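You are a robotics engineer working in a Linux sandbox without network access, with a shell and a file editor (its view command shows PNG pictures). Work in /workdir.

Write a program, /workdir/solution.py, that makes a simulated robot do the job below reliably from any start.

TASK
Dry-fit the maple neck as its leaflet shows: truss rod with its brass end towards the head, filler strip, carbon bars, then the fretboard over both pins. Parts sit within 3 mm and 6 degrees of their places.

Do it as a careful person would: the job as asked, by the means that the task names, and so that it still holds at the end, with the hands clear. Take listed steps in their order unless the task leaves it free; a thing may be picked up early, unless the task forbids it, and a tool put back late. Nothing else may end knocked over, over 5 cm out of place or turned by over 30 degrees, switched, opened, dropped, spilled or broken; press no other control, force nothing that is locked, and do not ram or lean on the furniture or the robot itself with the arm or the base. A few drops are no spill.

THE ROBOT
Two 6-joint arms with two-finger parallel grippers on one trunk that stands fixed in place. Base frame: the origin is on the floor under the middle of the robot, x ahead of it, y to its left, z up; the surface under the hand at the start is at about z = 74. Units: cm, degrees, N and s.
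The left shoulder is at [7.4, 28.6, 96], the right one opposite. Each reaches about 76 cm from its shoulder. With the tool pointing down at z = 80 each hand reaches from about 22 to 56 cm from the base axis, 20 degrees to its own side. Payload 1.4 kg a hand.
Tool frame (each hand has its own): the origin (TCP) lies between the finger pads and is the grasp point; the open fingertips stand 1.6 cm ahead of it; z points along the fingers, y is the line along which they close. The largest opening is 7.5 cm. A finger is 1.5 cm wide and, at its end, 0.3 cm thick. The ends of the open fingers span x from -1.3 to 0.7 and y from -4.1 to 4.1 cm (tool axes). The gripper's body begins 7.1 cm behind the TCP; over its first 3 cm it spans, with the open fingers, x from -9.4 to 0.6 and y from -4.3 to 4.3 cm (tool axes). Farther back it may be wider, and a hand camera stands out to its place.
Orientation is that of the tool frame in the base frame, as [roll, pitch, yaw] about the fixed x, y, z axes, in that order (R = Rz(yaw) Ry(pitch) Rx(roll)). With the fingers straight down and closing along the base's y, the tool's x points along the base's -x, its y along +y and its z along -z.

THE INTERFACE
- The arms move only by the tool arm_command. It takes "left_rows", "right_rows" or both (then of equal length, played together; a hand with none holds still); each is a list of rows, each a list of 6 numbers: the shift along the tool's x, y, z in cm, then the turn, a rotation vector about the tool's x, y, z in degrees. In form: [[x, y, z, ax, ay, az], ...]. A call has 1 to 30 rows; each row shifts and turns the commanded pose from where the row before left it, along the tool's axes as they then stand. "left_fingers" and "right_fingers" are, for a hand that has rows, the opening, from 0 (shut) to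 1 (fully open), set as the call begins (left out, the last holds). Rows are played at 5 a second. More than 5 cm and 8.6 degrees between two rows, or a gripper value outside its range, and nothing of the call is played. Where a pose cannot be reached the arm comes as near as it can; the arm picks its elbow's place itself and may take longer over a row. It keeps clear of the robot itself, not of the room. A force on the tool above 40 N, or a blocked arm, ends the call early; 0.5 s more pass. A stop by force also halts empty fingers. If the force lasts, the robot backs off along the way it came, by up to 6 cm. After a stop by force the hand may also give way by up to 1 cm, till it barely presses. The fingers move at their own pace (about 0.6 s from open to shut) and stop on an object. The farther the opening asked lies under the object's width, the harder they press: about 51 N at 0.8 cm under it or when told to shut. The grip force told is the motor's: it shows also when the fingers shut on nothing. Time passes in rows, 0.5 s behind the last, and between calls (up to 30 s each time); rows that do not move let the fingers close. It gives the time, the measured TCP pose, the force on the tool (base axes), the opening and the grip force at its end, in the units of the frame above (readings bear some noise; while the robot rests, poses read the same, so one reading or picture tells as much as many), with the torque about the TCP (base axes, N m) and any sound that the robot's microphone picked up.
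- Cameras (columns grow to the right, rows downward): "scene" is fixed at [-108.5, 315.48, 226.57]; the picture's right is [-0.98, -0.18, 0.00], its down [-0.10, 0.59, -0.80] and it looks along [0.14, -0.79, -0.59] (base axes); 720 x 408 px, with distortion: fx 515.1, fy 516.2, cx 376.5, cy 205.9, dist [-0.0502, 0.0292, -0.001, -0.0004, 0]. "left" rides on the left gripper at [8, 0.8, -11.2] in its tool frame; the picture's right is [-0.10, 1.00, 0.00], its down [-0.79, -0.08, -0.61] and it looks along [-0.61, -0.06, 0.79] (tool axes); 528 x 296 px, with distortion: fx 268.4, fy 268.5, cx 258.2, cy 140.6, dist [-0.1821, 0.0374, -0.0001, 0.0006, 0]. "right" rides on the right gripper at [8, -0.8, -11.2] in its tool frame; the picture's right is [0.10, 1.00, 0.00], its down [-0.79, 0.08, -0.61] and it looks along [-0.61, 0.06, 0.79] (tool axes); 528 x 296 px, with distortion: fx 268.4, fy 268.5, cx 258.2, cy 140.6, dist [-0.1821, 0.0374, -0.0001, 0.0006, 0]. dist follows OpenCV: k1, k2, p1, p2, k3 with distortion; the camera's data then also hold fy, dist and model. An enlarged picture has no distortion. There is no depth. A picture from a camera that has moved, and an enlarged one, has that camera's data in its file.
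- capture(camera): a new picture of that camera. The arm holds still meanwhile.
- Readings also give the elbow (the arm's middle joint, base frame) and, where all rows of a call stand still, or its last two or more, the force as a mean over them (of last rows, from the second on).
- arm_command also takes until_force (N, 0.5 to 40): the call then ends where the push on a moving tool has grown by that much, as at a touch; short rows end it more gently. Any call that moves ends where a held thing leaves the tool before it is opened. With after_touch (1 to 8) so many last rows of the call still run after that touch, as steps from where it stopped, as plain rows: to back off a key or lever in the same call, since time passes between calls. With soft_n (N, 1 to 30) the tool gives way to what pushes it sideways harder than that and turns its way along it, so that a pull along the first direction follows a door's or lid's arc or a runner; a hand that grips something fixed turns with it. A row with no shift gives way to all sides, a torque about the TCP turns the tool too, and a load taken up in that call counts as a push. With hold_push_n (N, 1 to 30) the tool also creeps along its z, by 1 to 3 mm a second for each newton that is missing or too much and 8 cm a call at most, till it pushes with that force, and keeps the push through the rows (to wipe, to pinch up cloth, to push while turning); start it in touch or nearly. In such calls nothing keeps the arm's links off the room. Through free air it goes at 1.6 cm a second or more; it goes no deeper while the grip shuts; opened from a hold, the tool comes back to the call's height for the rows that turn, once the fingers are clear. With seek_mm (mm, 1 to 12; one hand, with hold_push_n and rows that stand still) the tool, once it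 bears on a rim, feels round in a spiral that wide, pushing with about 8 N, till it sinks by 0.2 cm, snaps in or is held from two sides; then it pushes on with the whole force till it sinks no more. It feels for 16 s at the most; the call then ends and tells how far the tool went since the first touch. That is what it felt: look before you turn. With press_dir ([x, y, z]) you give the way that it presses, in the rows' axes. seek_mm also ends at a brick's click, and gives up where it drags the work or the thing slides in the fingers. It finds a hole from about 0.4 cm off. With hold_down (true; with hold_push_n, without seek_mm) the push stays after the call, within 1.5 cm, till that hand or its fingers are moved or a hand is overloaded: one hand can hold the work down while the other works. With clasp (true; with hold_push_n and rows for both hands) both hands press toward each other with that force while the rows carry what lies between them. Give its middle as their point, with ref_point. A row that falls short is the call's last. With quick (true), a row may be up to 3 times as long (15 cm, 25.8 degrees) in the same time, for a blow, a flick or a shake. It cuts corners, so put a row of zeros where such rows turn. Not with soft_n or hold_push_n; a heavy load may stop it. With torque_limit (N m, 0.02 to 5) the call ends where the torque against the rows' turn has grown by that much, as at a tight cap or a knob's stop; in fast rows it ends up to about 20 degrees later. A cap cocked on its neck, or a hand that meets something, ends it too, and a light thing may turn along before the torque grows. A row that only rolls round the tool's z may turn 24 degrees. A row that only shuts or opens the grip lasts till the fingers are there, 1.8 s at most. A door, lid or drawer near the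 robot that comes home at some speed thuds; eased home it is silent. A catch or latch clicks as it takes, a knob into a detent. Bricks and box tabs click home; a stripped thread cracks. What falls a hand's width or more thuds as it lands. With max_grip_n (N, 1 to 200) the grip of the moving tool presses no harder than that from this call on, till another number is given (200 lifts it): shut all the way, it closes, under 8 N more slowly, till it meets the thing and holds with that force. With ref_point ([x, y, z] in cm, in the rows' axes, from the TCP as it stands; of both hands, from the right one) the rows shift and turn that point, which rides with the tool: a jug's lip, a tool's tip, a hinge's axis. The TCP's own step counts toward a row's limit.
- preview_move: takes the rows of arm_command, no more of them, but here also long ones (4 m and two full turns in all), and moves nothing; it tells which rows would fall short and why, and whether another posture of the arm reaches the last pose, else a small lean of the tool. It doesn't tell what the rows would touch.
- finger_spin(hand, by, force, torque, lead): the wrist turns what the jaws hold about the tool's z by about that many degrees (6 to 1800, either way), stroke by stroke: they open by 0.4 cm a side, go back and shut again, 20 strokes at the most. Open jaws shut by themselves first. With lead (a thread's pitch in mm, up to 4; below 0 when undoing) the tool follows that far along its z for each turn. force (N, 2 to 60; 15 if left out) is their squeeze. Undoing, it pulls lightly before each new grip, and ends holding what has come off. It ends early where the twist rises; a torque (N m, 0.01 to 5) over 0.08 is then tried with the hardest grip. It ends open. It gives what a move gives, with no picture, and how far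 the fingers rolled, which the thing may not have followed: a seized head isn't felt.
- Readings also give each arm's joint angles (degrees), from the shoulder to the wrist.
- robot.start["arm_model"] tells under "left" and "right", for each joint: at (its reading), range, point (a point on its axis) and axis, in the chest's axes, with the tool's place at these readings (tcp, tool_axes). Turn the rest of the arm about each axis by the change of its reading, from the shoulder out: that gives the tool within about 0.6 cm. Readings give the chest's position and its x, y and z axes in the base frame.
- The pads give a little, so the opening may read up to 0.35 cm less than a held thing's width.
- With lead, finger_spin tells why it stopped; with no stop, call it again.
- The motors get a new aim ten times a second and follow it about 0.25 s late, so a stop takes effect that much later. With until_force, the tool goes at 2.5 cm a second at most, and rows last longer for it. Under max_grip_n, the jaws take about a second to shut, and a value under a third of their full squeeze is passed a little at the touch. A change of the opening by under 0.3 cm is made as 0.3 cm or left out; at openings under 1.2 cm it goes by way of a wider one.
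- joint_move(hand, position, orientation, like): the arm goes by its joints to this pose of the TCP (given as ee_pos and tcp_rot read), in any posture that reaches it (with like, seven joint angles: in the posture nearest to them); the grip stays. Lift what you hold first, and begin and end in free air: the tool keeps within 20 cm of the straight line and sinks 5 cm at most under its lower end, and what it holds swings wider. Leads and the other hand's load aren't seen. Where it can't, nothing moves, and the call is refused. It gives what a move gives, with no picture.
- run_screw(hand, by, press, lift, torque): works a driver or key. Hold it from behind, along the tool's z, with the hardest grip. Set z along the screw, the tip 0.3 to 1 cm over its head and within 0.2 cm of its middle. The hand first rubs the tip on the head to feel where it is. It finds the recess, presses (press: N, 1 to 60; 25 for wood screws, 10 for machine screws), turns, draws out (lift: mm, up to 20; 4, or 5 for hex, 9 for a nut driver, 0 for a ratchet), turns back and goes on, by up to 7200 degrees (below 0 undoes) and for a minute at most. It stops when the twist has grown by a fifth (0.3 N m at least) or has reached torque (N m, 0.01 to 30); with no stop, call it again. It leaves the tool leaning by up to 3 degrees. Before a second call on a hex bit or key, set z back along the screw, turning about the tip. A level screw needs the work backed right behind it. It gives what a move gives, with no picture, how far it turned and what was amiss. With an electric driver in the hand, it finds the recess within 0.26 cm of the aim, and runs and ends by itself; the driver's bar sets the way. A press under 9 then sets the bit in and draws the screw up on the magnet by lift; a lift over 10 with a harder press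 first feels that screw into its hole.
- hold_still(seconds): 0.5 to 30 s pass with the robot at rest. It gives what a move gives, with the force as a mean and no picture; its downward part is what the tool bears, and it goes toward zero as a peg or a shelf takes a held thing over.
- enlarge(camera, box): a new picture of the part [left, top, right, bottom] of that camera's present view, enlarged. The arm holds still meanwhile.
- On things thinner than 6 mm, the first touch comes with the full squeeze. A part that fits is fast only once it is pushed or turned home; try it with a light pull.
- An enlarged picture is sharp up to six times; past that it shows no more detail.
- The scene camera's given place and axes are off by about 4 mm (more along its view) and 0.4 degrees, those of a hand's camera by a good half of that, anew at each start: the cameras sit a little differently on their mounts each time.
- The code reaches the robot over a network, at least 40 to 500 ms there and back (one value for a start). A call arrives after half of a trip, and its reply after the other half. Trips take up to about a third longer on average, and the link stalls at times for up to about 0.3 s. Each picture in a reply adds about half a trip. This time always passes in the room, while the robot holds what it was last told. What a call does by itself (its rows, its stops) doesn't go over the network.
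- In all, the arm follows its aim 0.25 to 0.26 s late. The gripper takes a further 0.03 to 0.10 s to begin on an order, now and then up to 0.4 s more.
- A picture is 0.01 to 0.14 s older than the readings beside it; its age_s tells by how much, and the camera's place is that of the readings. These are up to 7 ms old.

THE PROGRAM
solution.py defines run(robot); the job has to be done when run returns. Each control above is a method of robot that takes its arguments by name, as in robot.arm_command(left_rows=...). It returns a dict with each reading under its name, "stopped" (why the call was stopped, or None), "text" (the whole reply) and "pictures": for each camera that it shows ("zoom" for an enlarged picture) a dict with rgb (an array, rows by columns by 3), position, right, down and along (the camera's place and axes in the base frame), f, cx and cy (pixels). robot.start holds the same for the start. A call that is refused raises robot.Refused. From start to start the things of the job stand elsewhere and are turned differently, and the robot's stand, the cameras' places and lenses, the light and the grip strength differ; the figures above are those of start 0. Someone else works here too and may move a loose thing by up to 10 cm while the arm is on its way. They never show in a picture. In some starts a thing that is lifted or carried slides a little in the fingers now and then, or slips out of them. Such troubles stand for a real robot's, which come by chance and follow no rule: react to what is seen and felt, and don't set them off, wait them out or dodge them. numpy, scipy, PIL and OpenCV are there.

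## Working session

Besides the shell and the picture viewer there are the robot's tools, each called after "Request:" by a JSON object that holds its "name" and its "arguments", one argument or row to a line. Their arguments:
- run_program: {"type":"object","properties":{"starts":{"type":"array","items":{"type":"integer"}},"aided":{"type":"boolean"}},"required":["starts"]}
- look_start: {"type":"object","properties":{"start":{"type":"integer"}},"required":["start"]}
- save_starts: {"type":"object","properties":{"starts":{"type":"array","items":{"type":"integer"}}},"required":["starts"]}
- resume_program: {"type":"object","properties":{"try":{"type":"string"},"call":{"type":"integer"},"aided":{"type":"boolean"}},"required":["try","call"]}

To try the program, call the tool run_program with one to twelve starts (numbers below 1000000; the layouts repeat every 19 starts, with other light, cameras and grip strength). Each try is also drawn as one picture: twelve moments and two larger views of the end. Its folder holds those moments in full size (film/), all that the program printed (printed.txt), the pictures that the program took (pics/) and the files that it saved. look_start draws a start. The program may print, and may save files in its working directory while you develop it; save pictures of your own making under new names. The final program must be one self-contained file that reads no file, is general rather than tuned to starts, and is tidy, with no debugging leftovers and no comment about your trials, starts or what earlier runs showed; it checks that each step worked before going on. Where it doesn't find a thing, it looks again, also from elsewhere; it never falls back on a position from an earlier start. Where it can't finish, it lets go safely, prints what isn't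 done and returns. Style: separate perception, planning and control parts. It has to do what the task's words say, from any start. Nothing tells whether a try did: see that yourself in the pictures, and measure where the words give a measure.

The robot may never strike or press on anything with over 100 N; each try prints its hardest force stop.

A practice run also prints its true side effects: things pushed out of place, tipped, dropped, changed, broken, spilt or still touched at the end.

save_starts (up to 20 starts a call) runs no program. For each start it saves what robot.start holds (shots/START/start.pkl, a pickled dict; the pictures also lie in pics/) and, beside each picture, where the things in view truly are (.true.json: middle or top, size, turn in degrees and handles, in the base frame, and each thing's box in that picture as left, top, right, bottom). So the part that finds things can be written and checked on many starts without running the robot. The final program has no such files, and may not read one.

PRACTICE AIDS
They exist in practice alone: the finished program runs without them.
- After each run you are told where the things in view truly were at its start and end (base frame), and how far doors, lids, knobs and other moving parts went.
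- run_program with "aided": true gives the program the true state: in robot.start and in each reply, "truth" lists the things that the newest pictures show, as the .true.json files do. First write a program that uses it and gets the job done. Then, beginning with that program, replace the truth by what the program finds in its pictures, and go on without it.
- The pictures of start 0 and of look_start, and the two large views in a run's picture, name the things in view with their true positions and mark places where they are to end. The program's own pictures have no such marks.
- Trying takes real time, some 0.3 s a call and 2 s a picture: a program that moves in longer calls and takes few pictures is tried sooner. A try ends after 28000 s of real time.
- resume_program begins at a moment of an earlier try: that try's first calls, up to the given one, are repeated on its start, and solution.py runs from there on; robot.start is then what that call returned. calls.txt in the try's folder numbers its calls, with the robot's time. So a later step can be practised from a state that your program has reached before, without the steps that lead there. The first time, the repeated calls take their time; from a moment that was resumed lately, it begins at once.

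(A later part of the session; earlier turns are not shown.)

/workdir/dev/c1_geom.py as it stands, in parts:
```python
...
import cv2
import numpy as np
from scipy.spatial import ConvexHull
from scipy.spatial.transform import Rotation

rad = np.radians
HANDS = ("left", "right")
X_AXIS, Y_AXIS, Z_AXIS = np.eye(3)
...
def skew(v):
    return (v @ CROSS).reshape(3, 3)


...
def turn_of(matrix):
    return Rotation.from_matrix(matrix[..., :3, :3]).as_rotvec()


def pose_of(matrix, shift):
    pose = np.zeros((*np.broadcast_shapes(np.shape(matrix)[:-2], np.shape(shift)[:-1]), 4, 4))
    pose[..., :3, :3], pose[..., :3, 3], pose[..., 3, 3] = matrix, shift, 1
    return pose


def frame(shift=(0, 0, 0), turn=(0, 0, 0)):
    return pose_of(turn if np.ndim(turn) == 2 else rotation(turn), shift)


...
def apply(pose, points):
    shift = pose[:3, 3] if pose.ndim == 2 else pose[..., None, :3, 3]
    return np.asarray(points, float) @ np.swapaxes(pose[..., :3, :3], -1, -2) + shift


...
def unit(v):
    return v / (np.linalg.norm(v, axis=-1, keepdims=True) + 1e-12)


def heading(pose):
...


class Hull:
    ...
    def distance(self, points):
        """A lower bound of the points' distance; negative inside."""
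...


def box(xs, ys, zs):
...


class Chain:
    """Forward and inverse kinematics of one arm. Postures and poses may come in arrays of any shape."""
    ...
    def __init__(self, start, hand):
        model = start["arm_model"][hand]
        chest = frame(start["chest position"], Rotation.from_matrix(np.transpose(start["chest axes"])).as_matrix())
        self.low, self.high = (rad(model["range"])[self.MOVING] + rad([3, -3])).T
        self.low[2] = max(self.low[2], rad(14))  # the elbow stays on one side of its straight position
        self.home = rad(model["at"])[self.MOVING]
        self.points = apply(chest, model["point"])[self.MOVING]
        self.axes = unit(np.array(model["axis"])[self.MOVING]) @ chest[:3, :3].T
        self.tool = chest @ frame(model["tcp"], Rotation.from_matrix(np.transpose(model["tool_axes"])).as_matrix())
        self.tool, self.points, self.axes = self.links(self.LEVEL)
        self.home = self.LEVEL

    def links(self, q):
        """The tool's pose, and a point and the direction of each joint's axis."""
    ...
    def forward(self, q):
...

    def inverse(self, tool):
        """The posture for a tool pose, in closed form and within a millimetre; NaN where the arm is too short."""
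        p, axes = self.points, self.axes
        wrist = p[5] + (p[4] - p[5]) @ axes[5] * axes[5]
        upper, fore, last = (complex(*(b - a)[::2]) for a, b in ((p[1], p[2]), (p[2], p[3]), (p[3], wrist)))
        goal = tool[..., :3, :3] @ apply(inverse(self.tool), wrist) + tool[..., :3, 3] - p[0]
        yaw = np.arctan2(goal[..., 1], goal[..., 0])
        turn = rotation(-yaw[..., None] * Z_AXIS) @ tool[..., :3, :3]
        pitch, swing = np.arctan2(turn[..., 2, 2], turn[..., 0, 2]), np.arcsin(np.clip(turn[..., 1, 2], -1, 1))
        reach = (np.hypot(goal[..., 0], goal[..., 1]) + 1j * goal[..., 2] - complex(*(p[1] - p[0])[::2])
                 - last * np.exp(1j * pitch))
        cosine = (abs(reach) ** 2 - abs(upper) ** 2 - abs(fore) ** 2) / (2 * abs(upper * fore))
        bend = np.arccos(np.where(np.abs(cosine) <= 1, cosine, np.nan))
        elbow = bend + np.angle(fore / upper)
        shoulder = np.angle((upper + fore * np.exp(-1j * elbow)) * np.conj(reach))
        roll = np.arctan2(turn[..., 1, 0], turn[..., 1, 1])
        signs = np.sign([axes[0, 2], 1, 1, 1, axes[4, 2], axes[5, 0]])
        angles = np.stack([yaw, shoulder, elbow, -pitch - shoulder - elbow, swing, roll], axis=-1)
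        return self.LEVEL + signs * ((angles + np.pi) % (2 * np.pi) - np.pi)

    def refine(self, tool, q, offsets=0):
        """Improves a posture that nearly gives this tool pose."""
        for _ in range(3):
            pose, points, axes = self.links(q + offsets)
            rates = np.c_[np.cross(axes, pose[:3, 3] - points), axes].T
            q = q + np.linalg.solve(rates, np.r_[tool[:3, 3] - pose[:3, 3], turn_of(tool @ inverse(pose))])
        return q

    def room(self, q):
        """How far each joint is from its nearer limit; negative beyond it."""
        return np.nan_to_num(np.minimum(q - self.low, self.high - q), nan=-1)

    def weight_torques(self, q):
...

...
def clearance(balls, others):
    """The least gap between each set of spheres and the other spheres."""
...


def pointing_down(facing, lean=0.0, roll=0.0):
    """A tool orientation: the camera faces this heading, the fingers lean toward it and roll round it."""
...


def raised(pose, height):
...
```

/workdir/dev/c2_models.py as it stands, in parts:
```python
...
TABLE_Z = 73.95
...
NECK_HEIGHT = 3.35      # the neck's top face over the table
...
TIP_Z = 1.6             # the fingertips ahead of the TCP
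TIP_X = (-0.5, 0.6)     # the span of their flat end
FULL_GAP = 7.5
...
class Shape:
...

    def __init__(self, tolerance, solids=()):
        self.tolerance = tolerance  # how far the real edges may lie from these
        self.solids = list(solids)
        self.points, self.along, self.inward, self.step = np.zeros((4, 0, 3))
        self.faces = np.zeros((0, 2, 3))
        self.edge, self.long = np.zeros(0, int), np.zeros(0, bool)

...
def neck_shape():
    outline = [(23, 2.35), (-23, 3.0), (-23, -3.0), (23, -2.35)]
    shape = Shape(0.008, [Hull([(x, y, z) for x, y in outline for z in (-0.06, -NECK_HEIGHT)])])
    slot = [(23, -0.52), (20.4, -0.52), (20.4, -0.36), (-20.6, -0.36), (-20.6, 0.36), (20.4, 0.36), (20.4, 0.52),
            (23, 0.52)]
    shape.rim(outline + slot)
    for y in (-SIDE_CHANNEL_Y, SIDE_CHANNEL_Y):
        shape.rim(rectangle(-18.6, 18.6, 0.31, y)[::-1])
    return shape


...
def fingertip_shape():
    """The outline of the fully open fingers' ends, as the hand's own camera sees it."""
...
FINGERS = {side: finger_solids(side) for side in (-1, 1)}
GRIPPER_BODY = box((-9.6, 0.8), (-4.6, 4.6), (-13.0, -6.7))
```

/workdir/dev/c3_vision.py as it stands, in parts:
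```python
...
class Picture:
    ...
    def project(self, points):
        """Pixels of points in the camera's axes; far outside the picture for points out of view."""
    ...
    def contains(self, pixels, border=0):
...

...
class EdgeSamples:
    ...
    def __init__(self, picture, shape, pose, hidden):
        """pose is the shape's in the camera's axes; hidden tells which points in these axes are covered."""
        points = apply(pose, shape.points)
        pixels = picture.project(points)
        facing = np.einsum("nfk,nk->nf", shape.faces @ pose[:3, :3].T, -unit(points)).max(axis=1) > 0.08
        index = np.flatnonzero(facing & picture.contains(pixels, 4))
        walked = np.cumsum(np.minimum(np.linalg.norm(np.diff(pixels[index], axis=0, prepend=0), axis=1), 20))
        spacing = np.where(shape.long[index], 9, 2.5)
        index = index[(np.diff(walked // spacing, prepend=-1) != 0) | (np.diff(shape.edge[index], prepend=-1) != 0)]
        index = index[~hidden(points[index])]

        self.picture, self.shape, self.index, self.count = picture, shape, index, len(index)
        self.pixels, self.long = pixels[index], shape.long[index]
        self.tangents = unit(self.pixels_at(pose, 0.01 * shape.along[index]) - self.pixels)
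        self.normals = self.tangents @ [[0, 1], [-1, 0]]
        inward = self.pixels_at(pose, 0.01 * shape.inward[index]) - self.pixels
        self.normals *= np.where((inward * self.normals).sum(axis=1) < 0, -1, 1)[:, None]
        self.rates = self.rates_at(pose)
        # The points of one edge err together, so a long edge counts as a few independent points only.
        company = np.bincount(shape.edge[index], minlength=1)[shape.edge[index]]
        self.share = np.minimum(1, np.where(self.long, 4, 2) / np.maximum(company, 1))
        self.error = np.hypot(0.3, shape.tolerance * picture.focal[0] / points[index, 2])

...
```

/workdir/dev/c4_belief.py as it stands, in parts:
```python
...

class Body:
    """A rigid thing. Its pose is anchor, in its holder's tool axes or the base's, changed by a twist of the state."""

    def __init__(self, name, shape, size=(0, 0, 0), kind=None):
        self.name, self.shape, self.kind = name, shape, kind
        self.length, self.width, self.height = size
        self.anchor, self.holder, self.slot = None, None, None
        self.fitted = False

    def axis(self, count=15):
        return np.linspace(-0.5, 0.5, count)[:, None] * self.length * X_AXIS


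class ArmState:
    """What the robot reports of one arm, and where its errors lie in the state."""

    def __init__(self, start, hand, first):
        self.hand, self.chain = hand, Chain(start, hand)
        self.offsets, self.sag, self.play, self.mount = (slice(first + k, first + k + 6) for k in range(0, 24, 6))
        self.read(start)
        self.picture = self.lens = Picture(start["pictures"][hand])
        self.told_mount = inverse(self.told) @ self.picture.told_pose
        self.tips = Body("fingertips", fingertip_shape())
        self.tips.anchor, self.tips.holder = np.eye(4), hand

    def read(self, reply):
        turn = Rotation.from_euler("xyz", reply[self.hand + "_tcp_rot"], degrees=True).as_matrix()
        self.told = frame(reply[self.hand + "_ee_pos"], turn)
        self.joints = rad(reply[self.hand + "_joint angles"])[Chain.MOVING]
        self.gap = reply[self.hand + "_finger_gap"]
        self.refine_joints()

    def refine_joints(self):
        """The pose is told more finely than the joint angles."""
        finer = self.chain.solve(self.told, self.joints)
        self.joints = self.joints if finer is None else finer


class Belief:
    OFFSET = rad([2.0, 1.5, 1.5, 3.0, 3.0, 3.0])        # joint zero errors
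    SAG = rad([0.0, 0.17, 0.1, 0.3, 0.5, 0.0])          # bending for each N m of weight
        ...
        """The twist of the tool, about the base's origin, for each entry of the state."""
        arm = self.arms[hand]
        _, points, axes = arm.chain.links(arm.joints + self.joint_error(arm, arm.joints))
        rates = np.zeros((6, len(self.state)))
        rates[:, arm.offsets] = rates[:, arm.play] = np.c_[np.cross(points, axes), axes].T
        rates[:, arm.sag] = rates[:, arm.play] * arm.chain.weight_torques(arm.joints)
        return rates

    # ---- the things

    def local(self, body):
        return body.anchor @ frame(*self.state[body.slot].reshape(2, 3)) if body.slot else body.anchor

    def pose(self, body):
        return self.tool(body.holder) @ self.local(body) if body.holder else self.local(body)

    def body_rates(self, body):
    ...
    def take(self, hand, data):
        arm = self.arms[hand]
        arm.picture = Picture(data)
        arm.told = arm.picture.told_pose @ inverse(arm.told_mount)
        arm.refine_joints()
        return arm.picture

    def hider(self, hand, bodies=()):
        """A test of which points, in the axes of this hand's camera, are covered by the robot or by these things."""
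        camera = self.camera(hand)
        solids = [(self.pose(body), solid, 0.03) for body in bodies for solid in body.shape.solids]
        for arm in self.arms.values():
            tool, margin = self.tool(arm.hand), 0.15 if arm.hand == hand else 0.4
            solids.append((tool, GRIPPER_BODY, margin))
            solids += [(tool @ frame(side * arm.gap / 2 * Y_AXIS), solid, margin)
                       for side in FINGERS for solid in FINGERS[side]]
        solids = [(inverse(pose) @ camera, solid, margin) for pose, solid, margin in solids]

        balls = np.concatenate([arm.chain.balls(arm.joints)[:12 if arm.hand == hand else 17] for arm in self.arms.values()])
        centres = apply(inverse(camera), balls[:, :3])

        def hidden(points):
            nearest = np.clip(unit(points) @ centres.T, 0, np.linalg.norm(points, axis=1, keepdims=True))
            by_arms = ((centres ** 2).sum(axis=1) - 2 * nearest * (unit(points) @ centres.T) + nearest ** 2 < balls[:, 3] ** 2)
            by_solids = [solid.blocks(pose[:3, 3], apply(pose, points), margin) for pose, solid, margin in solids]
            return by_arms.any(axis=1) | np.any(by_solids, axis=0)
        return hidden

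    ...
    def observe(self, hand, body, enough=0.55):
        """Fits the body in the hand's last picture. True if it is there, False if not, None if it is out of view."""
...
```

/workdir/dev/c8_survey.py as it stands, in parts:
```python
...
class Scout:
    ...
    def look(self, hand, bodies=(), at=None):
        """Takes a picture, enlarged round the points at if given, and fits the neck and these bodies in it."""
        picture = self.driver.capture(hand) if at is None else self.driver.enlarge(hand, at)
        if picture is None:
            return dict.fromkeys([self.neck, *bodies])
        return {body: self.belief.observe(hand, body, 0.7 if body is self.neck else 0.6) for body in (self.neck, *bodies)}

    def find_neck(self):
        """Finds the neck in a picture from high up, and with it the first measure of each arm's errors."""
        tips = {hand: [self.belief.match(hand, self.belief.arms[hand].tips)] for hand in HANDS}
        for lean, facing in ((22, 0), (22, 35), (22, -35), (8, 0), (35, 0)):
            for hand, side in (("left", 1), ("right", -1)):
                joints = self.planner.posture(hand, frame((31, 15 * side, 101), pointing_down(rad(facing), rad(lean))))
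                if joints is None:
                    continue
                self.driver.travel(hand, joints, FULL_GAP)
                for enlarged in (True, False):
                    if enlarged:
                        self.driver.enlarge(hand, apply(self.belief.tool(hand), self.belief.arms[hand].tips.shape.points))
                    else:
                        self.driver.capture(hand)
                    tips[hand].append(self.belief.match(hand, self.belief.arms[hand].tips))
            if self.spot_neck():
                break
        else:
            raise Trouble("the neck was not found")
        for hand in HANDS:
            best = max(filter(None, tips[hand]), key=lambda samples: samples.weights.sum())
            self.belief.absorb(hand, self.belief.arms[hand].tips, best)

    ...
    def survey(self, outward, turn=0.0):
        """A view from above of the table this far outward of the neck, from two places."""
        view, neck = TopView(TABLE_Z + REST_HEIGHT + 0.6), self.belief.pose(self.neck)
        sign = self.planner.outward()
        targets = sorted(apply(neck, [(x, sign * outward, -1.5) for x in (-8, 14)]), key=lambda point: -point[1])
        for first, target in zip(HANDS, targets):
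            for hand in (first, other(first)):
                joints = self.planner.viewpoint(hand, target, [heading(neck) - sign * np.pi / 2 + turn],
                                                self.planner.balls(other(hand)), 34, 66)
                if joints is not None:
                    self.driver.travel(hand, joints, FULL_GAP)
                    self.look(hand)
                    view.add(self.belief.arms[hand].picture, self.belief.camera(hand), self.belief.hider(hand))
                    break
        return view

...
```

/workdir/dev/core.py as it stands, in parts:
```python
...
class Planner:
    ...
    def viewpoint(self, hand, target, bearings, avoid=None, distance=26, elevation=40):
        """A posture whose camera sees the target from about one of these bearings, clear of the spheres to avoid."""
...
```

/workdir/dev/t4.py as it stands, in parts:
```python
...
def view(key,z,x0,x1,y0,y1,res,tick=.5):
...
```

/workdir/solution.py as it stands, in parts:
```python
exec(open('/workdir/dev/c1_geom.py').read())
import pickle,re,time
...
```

```bash
cd /workdir && python3 - <<'E'
import re
def sub(path,old,new,cnt=1):
    s=open(path).read(); assert old in s,(path,old[:60]); open(path,'w').write(s.replace(old,new) if cnt==0 else s.replace(old,new,cnt))
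g='dev/c1_geom.py'
s=open(g).read()
a=s.index('    def refine(self'); b=s.index('    def room(self')
s=s[:a]+s[b:]
s=s.replace('''        self.low[2] = max(self.low[2], rad(14))  # the elbow stays on one side of its straight position''','''        self.low[2] = max(self.low[2], rad(24))  # the elbow stays on one side of its straight position''')
s=s.replace('''    def inverse(self, tool):
        """The posture for a tool pose, in closed form and within a millimetre; NaN where the arm is too short."""''','''    def twists(self, q):
        """The tool's twist, about the base's origin, for each joint."""
        _, points, axes = self.links(q)
        return np.c_[np.cross(points, axes), axes].T

    def inverse(self, tool):
        """The posture for a tool pose, in closed form; NaN where the arm is too short."""''')
s=s.replace("import numpy as np\n","import numpy as np\nfrom scipy.optimize import lsq_linear\n")
open(g,'w').write(s)

m='dev/c2_models.py'
sub(m,'''    def __init__(self, tolerance, solids=()):
        self.tolerance = tolerance  # how far the real edges may lie from these
''','''    def __init__(self, tolerance, solids=(), finest=np.inf):
        self.tolerance = tolerance  # how far the real edges may lie from these
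        self.finest = finest        # edges this close to each other have to show apart
''')
sub(m,"for z in (-0.06, -NECK_HEIGHT)])])","for z in (-0.06, -NECK_HEIGHT)])], 0.62)")
sub(m,"GRIPPER_BODY = box(",'''TRUNK = [box((-15, 16), (-41, 41), (74, 88)), box((0, 12), (-35, 35), (74, 99)), box((-5, 5), (-5, 5), (74, 140))]
GRIPPER_BODY = box(''')

v='dev/c3_vision.py'
sub(v,'''        index = np.flatnonzero(facing & picture.contains(pixels, 4))
''','''        slant = np.abs((np.cross(shape.along, shape.inward) @ pose[:3, :3].T * unit(points)).sum(axis=1))
        resolved = shape.finest * (slant + 1e-9) * picture.focal[0] > 2.2 * points[:, 2]
        index = np.flatnonzero(facing & resolved & picture.contains(pixels, 4))
''')

b='dev/c4_belief.py'
s=open(b).read()
i=s.index('class Body:'); j=s.index('    # ---- the things')
s=s[:i]+'''class Body:
    """A rigid thing. Its pose is anchor, in its holder's tool axes or the base's, changed by a twist of the state."""

    def __init__(self, name, kind, shape, size=(0, 0, 0)):
        self.name, self.kind, self.shape = name, kind, shape
        self.length, self.width, self.height = size
        self.anchor, self.holder, self.slot = None, None, None
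        self.fitted = False

    def axis(self, count=15):
        return np.linspace(-0.5, 0.5, count)[:, None] * self.length * X_AXIS


class ArmState:
    """What the robot reports of one arm, and where its errors lie in the state."""

    SIZE = 30

    def __init__(self, start, hand, first):
        self.hand, self.chain = hand, Chain(start, hand)
        self.offsets, self.sag, self.play, self.slack, self.mount = (
            slice(k, k + 6) for k in range(first, first + self.SIZE, 6))
        self.side = np.zeros(6)  # the way that each joint last turned
        self.read(start)
        self.picture = self.lens = Picture(start["pictures"][hand])
        self.told_mount = inverse(self.told) @ self.picture.told_pose
        self.tips = Body("fingertips", "fingertips", fingertip_shape())
        self.tips.anchor, self.tips.holder = np.eye(4), hand

    def read(self, reply):
        turn = Rotation.from_euler("xyz", reply[self.hand + "_tcp_rot"], degrees=True).as_matrix()
        self.told = frame(reply[self.hand + "_ee_pos"], turn)
        self.motors = rad(reply[self.hand + "_joint angles"])[Chain.MOVING]
        self.gap = reply[self.hand + "_finger_gap"]


class Belief:
    OFFSET = rad([2.0, 1.5, 1.5, 3.0, 3.0, 3.0])        # joint zero errors
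    SAG = rad([0.0, 0.17, 0.1, 0.3, 0.5, 0.0])          # bending for each N m of weight
    SAG_DOUBT = rad([0.01, 0.15, 0.2, 0.5, 1.0, 0.3])
    SLACK = rad([0.2, 0, 0, 0, 0.03, 0.03])             # how far a link stays behind its motor
    SLACK_DOUBT = rad([0.08, 0.01, 0.01, 0.01, 0.08, 0.08])
    PLAY = rad([0.13, 0.08, 0.1, 0.15, 0.15, 0.18])     # the part that changes from move to move
    MOUNT = np.r_[[0.2] * 3, rad([0.3] * 3)]

    def __init__(self, start, bodies):
        self.arms = {hand: ArmState(start, hand, ArmState.SIZE * k) for k, hand in enumerate(HANDS)}
        self.bodies = bodies
        for k, body in enumerate(bodies):
            body.slot = slice(2 * ArmState.SIZE + 6 * k, 2 * ArmState.SIZE + 6 * k + 6)
        self.state = np.zeros(bodies[-1].slot.stop)
        self.spread = np.eye(len(self.state))
        for arm in self.arms.values():
            self.state[arm.sag], self.state[arm.slack] = self.SAG, self.SLACK
            for slot, doubt in ((arm.offsets, self.OFFSET), (arm.sag, self.SAG_DOUBT), (arm.play, self.PLAY),
                                (arm.slack, self.SLACK_DOUBT), (arm.mount, self.MOUNT)):
                self.spread[slot, slot] = np.diag(doubt ** 2)

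    # ---- the arms

    def read(self, reply):
        for arm in self.arms.values():
            before = arm.motors
            arm.read(reply)
            self.shake(arm.hand, np.exp(-np.abs(arm.motors - before).max() / rad(3)))

    def shake(self, hand, kept, scale=1):
        """Keeps only this share of what is known of the arm's play."""
        play = self.arms[hand].play
        self.state[play] *= kept
        self.spread[play] *= kept
        self.spread[:, play] *= kept
        self.spread[play, play] += np.diag((1 - kept ** 2) * (scale * self.PLAY) ** 2)

    def joints(self, hand):
        """The arm's posture: the motors' readings without the slack."""
        arm = self.arms[hand]
        return arm.motors - self.state[arm.slack] * arm.side

    def true_joints(self, hand, joints=None):
        arm = self.arms[hand]
        joints = self.joints(hand) if joints is None else joints
        return joints + self.state[arm.offsets] + self.state[arm.play] + self.state[arm.sag] * arm.chain.weight_torques(joints)

    def tool(self, hand):
        arm = self.arms[hand]
        true, read = arm.chain.forward(np.array([self.true_joints(hand), arm.motors]))
        return true @ inverse(read) @ arm.told

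    def mount(self, hand):
        arm = self.arms[hand]
        return arm.told_mount @ frame(*self.state[arm.mount].reshape(2, 3))

    def camera(self, hand):
        return self.tool(hand) @ self.mount(hand)

    def tool_rates(self, hand):
        """The twist of the tool, about the base's origin, for each entry of the state."""
        arm = self.arms[hand]
        rates, twists = np.zeros((6, len(self.state))), arm.chain.twists(self.true_joints(hand))
        rates[:, arm.offsets] = rates[:, arm.play] = twists
        rates[:, arm.sag] = twists * arm.chain.weight_torques(arm.motors)
        rates[:, arm.slack] = -twists * arm.side
        return rates

'''+s[j:]
s=s.replace("        arm.refine_joints()\n","")
s=s.replace("arm.chain.balls(arm.joints)[:12 if arm.hand == hand else 17] for arm in self.arms.values()])","arm.chain.balls(self.true_joints(arm.hand))[:12 if arm.hand == hand else 17]\n                                for arm in self.arms.values()])")
open(b,'w').write(s)
E
cat > dev/c6_plan.py <<'E'


# ======================================================================================
# Planning: postures, routes, viewpoints and grips
# ======================================================================================

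def other(hand):
    return HANDS[hand == "left"]


def grid(*ranges):
    return [values.ravel() for values in np.meshgrid(*ranges, indexing="ij")]


class Planner:
    ARM_GAP = 2.0  # between the spheres of the two arms

    def __init__(self, belief, neck):
        self.belief, self.neck = belief, neck

    # ---- postures

    def posture(self, hand, tool):
        """The posture at which the tool truly has this pose; NaN where it is out of reach."""
        chain = self.belief.arms[hand].chain
        joints = true = chain.inverse(tool)
        for _ in range(2):
            joints = joints + true - self.belief.true_joints(hand, joints)
        usable = (chain.room(joints).min(axis=-1) > 0) & (true[..., 2] > chain.low[2] - rad(5))
        return np.where(usable[..., None], joints, np.nan)

    def strain(self, hand, joints):
        """A cost that rises near the joints' limits and near the trunk; infinite for postures that cannot be used."""
        chain = self.belief.arms[hand].chain
        gap = np.nan_to_num(self.trunk_gap(chain.balls(joints)), nan=-1)
        cost = np.exp(-chain.room(joints) / rad([8, 8, 10, 5, 8, 5])).sum(axis=-1) + np.exp(-gap)
        return np.where(gap > -0.5, cost, np.inf)

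    def parked(self, hand):
        return self.posture(hand, frame((28, 28 if hand == "left" else -28, 97), pointing_down(0)))

    def small_step(self, hand, end, middle, shifts, sinking):
        """Joint turns that shift a held part's end (x, y, z) and its middle (y, z), given in the neck's axes.

        The shoulder and the elbow stick and jump, so they take part only to sink, and they never turn back.
        The part's roll is left free instead, and so is the middle's height unless it is to sink.
        """
        twists = self.belief.arms[hand].chain.twists(self.belief.true_joints(hand))
        axes = self.belief.pose(self.neck)[:3, :3].T
        at_end, at_middle = (axes @ (twists[:3] - skew(point) @ twists[3:]) for point in (end, middle))
        weights = np.array([1, 1, 1, 1, 1 if sinking else 0.02, 1.5])
        rates = np.r_[np.r_[at_end, at_middle[1:], axes[:1] @ twists[3:]] * weights[:, None], 0.3 * np.eye(6)]
        most = np.array([1, sinking + 1e-9, sinking + 1e-9, 1, 1, 1])
        return lsq_linear(rates, np.r_[np.r_[shifts, 0] * weights, np.zeros(6)], ([-1, 0, 0, -1, -1, -1], most), "bvls").x

    # ---- room

    def balls(self, hand, joints=None):
        """Spheres round the arm and what it holds."""
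        chain, true = self.belief.arms[hand].chain, self.belief.true_joints(hand, joints)
        balls = [chain.balls(true)]
        for body in self.belief.bodies:
            if body.holder == hand:
                centres = apply(chain.forward(true) @ self.belief.local(body), body.axis())
                balls.append(np.concatenate([centres, np.full_like(centres[..., :1], 1 + body.width / 2)], axis=-1))
        return np.concatenate(balls, axis=-2)

    @staticmethod
    def trunk_gap(balls):
        return np.min([solid.distance(balls[..., 8:, :3]) - balls[..., 8:, 3] for solid in TRUNK], axis=(0, -1))

    def outward(self):
        """The sign of the neck's y on the side away from the robot."""
        return -np.sign(inverse(self.belief.pose(self.neck))[1, 3])

    def room_gap(self, balls):
        """How far the spheres stay above the things, and short of the leaflet and of the room beyond the head."""
        if self.neck.anchor is None:
            return (balls[..., 2] - balls[..., 3]).min(axis=-1) - TABLE_Z - 10
        x, y, z = np.moveaxis(apply(inverse(self.belief.pose(self.neck)), balls[..., 6:, :3]), -1, 0)
        return (np.minimum(np.minimum(z - 3.5, 14 - self.outward() * y), 39 - x) - balls[..., 6:, 3]).min(axis=-1)

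    def route(self, hand, goal, avoid):
        """Postures that lead to the goal clear of the spheres to avoid, the trunk and the room; None if there are none."""
        here, chain = self.belief.joints(hand), self.belief.arms[hand].chain
        ups = [self.posture(hand, frame((-4, 0, 6)) @ chain.forward(joints)) for joints in (here, goal)]
        ways = [[], ups[:1], ups[1:], ups]
        if not any(body.holder == hand for body in self.belief.bodies):
            ways += [[self.parked(hand)], [ups[0], self.parked(hand), ups[1]]]
        for way in ways:
            way = np.array([here, *way, goal])
            if not np.isnan(way).any():
                balls = self.balls(hand, np.linspace(way[:-1], way[1:], 14, axis=1).reshape(-1, 6))
                gaps = np.array([clearance(balls, avoid) - 1, self.trunk_gap(balls), self.room_gap(balls)])
                if (gaps.min(axis=1) > np.minimum(0, np.minimum(gaps[:, 0], gaps[:, -1]) - 0.7)).all():
                    return list(way[1:])
        return None

    # ---- viewpoints

    def viewpoints(self, hand, targets, bearings, avoid, distance, elevation):
        """Postures, the best first, whose camera looks at the first target and sees the others too."""
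        far, high, around, aside, tilt = grid(distance * np.array([1, 1.15, 1.35, 1.6, 1.9]), rad(np.arange(25, 76, 10)),
                                              rad(np.arange(0, 360, 15)), rad([-24, -12, 0, 12, 24]), rad([12, 20]))
        off = np.abs((around[:, None] - bearings + np.pi) % (2 * np.pi) - np.pi).min(axis=1)
        cost = 2 * (far / distance - 1) + np.abs(high - rad(elevation)) / rad(30) + (off / rad(50)) ** 2 + np.abs(aside)
        eyes = targets[0] + far[:, None] * np.c_[np.cos(high) * np.cos(around), np.cos(high) * np.sin(around), np.sin(high)]
        turns = pointing_down(around + np.pi + aside, np.arctan(np.cos(aside) / np.tan(high)) - tilt)
        joints = self.posture(hand, pose_of(turns, eyes - turns @ self.belief.mount(hand)[:3, 3]))
        cost += self.strain(hand, joints) + np.abs(np.nan_to_num(joints) - self.belief.joints(hand)).max(axis=1) / 8
        best = np.argsort(cost)[:min(np.isfinite(cost).sum(), 1500)]
        balls = self.balls(hand, joints[best])
        sights = [np.linspace(eyes[best], target, 10, axis=1)[:, :-1] for target in targets]
        blocked = np.array([clearance(np.dstack([sight, 0 * sight[..., :1]]), avoid[..., :21, :]) < -1 for sight in sights])
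        cost = cost[best] + 0.5 * blocked.sum(axis=0)
        good = (self.room_gap(balls) > 0) & (clearance(balls, avoid) > self.ARM_GAP) & ~blocked[0]
        return joints[best[good]][np.argsort(cost[good])]

    # ---- grips

    @staticmethod
    def grips(part, depth, x, facing, lean, roll):
        """Tool poses in the part's frame, at which the higher fingertip reaches this deep below the part's top."""
        turns = pointing_down(facing, lean, roll)
        tip = turns @ [np.mean(TIP_X), 0, TIP_Z]
        corner = np.abs(turns[:, 2, 0]) * np.ptp(TIP_X) / 2
        tip_z = corner - depth - part.width / 2 * np.abs(np.tan(roll))
        pad = tip - turns[:, :, 2] * ((tip_z + depth / 2) / turns[:, 2, 2])[:, None]
        return pose_of(turns, np.c_[x - pad[:, 0], -pad[:, 1], tip_z - tip[:, 2]])

    def choose_grip(self, part, seat, depth):
        """The hand and grip that take the part with most ease, and can set it on its seat if any can.

        The board may lie beyond the reach of a square grip, so askew ones count too, at a price.
        """
        slants = (np.arange(-6, 6.1, 2), np.arange(-15, 16, 3), np.arange(-10.5, 11, 3.5)) if part.kind == "board" else ([0],) * 3
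        facing, lean, shift, yaw, roll = grid((0, np.pi), rad(np.arange(-30, 35, 4)), slants[0], rad(slants[1]), rad(slants[2]))
        grips = self.grips(part, depth, part.balance + shift, facing + yaw, lean, roll)
        price = (lean / rad(30)) ** 2 + np.abs(shift) / 1.2 + np.abs(yaw) / rad(2.5) + np.abs(roll) / rad(2.5)
        best = (np.inf, None, None)
        for hand in HANDS:
            cost = price + self.strain(hand, self.posture(hand, self.belief.pose(part) @ grips))
            for index in np.argsort(cost)[:min(np.isfinite(cost).sum(), 60)]:
                tools = [raised(pose, height) @ grips[index] for pose, height in ((seat, -1), (seat, 4), (self.belief.pose(part), 3))]
                later = np.minimum(self.strain(hand, self.posture(hand, np.array(tools))), (10, 10, 3)).sum() / 2
                best = min(best, (cost[index] + later, hand, grips[index]), key=lambda item: item[0])
        return best[1:]

    def over(self, hand, tool, height):
        """A posture about this far over a tool pose, drawn in toward the shoulder if need be."""
        inward = unit((self.belief.arms[hand].chain.points[0] - tool[:3, 3]) * [1, 1, 0])
        joints = self.posture(hand, pose_of(np.eye(3), height * Z_AXIS + np.arange(0, 3, 0.15)[:, None] * inward) @ tool)
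        return joints[np.argmax(np.isfinite(joints[:, 0]))]
E
cat > dev/c7_control.py <<'E'


# ======================================================================================
# Control: moving the arms and taking pictures
# ======================================================================================

class Trouble(Exception):
    """A step did not work."""


class Driver:
    LAG = rad([0.26, 0.8, 0.42, 0.4, 0.58, 0.5])      # how far friction keeps each motor behind its command
    RUN_UP = rad([0.7, 1.0, 1.0, -1.0, 0.8, 0.8])     # a joint that always arrives this way always lags alike

    def __init__(self, robot, belief, planner):
        self.robot, self.belief, self.planner = robot, belief, planner
        self.command = {hand: belief.arms[hand].motors for hand in HANDS}
        self.goal = dict(self.command)
        self.droop = {hand: np.zeros(6) for hand in HANDS}

    # ---- rows

    def play(self, hand, commands, **options):
        """Sends one row for each of these commanded postures."""
        for first in range(0, len(commands), 30):
            postures = np.array([self.command[hand], *commands[first:first + 30]])
            poses = self.belief.arms[hand].chain.forward(postures)
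            steps = inverse(poses[:-1]) @ poses[1:]
            rows = np.c_[steps[:, :3, 3], np.degrees(turn_of(steps))].tolist()
            reply = self.robot.arm_command(**{hand + "_rows": rows}, **options)
            self.belief.read(reply)
            self.command[hand] = postures[-1]
            if reply["stopped"] or "out of reach" in reply["text"]:
                self.rebase(hand, reply)
                raise Trouble(f"the {hand} arm did not finish a move: {reply['stopped'] or 'out of reach'}")

    def rebase(self, hand, reply):
        """After a move that was cut short, the command is set to where the arm is."""
        arm = self.belief.arms[hand]
        self.command[hand] = self.goal[hand] = arm.motors
        self.droop[hand], arm.side = np.zeros((2, 6))
        self.belief.shake(hand, 0, 2)
        try:
            self.belief.read(self.robot.joint_move(hand=hand, position=reply[hand + "_ee_pos"],
                                                   orientation=reply[hand + "_tcp_rot"], like=reply[hand + "_joint angles"]))
        except self.robot.Refused:
            pass

    def follow(self, hand, postures, speed, opening=None):
        """Goes through the postures at about this speed (cm/s), leading each joint by its lag and its slack."""
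        if np.isnan(postures).any():
            raise Trouble(f"the {hand} arm cannot reach far enough")
        arm = self.belief.arms[hand]
        commands = [self.command[hand]]
        for goal in postures:
            way = goal - self.goal[hand]
            arm.side = np.where(np.abs(way) > rad(0.04), np.sign(way), arm.side)
            start, end = commands[-1], goal + self.droop[hand] + (self.LAG + self.belief.state[arm.slack]) * arm.side
            poses = arm.chain.forward(np.linspace(start, end, 9))
            steps = inverse(poses[:-1]) @ poses[1:]
            length = 8 * np.linalg.norm([steps[:, :3, 3], 30 * turn_of(steps)], axis=2).max()
            count = 2 + int(5 * length / speed)
            commands += list(start + np.outer(1 - np.cos(np.pi * np.arange(1, count + 1) / count), end - start) / 2)
            self.goal[hand] = goal
        options = {} if opening is None else {hand + "_fingers": opening / FULL_GAP}
        self.play(hand, commands[1:] + commands[-1:], **options)

    def fingers(self, hand, opening):
        self.play(hand, [self.command[hand]] * 3, **{hand + "_fingers": opening / FULL_GAP})

    # ---- moves

    def travel(self, hand, joints, opening=None):
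        """A move through free air; the other arm first gets out of the way if it has to."""
        route = self.planner.route(hand, joints, self.planner.balls(other(hand)))
        if route is None and not any(body.holder == other(hand) for body in self.belief.bodies):
            self.park(other(hand))
            route = self.planner.route(hand, joints, self.planner.balls(other(hand)))
        if route is None:
            raise Trouble(f"the {hand} arm has no free way")
        self.follow(hand, route, 14, opening)

    def travel_to_any(self, hand, postures):
        """Goes to the first of these postures to which the way is free, and tells whether there was one."""
        for joints in postures[:25]:
            route = self.planner.route(hand, joints, self.planner.balls(other(hand)))
            if route is not None:
                self.follow(hand, route, 14, FULL_GAP)
                return True
        return False

    def park(self, hand):
        self.travel_to_any(hand, [self.planner.parked(hand)])

    def approach(self, hand, joints, opening=None, share=1.0):
        """A precise move through free air, by way of a run-up. What is left of the error is made up the next time."""
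        self.follow(hand, [joints - share * self.RUN_UP, joints], 4, opening)
        self.droop[hand] += 0.7 * np.clip(joints - self.belief.joints(hand), -rad(1), rad(1))

    def lift(self, hand, height, opening=None):
        tool = self.belief.tool(hand)
        self.follow(hand, [self.planner.over(hand, tool, height)], 4, opening)

    def step_by(self, hand, turns, speed=2.5):
        """Goes through small joint turns, each counted from the last goal."""
        self.follow(hand, self.goal[hand] + np.array(turns), speed)

    # ---- pictures

    def capture(self, hand):
        return self.belief.take(hand, self.robot.capture(camera=hand)["pictures"][hand])

    def enlarge(self, hand, points):
        """A picture of the part of the view that holds these points; None if none of them is in view."""
        whole = self.belief.arms[hand].lens
        pixels = whole.project(apply(inverse(self.belief.camera(hand)), points))
        pixels = pixels[whole.contains(pixels)]
        if not len(pixels):
            return None
        low, high = pixels.min(axis=0), pixels.max(axis=0)
        size = whole.size * np.clip(((high - low + 12) / whole.size).max(), 1 / 5, 0.9)
        corner = np.clip((low + high - size) / 2, 0, whole.size - size)
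        reply = self.robot.enlarge(camera=hand, box=[int(value) for value in (*corner, *(corner + size))])
        return self.belief.take(hand, reply["pictures"]["zoom"])
E
python3 - <<'E'
def sub(path,old,new):
    s=open(path).read(); assert old in s,(path,old[:60]); open(path,'w').write(s.replace(old,new,1))
p='/workdir/dev/c8_survey.py'
sub(p,'''        return {body: self.belief.observe(hand, body, 0.7 if body is self.neck else 0.6) for body in (self.neck, *bodies)}
''','''        if self.belief.observe(hand, self.neck, 0.75) is False:
            self.belief.shake(hand, 0.5, 3)
            self.belief.observe(hand, self.neck, 0.75)
        return [self.belief.observe(hand, body, 0.6) for body in bodies]
''')
sub(p,"            return dict.fromkeys([self.neck, *bodies])\n","            return [None] * len(bodies)\n")
sub(p,'''                if joints is None:
                    continue
                self.driver.travel(hand, joints, FULL_GAP)
''','''                self.driver.travel_to_any(hand, [joints])
''')
sub(p,'''                joints = self.planner.viewpoint(hand, target, [heading(neck) - sign * np.pi / 2 + turn],
                                                self.planner.balls(other(hand)), 34, 66)
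                if joints is not None:
                    self.driver.travel(hand, joints, FULL_GAP)
''','''                postures = self.planner.viewpoints(hand, [target], [heading(neck) - sign * np.pi / 2 + turn],
                                                   self.planner.balls(other(hand)), 34, 65)
                if self.driver.travel_to_any(hand, postures):
''')
E
```

```text
(no output)
```

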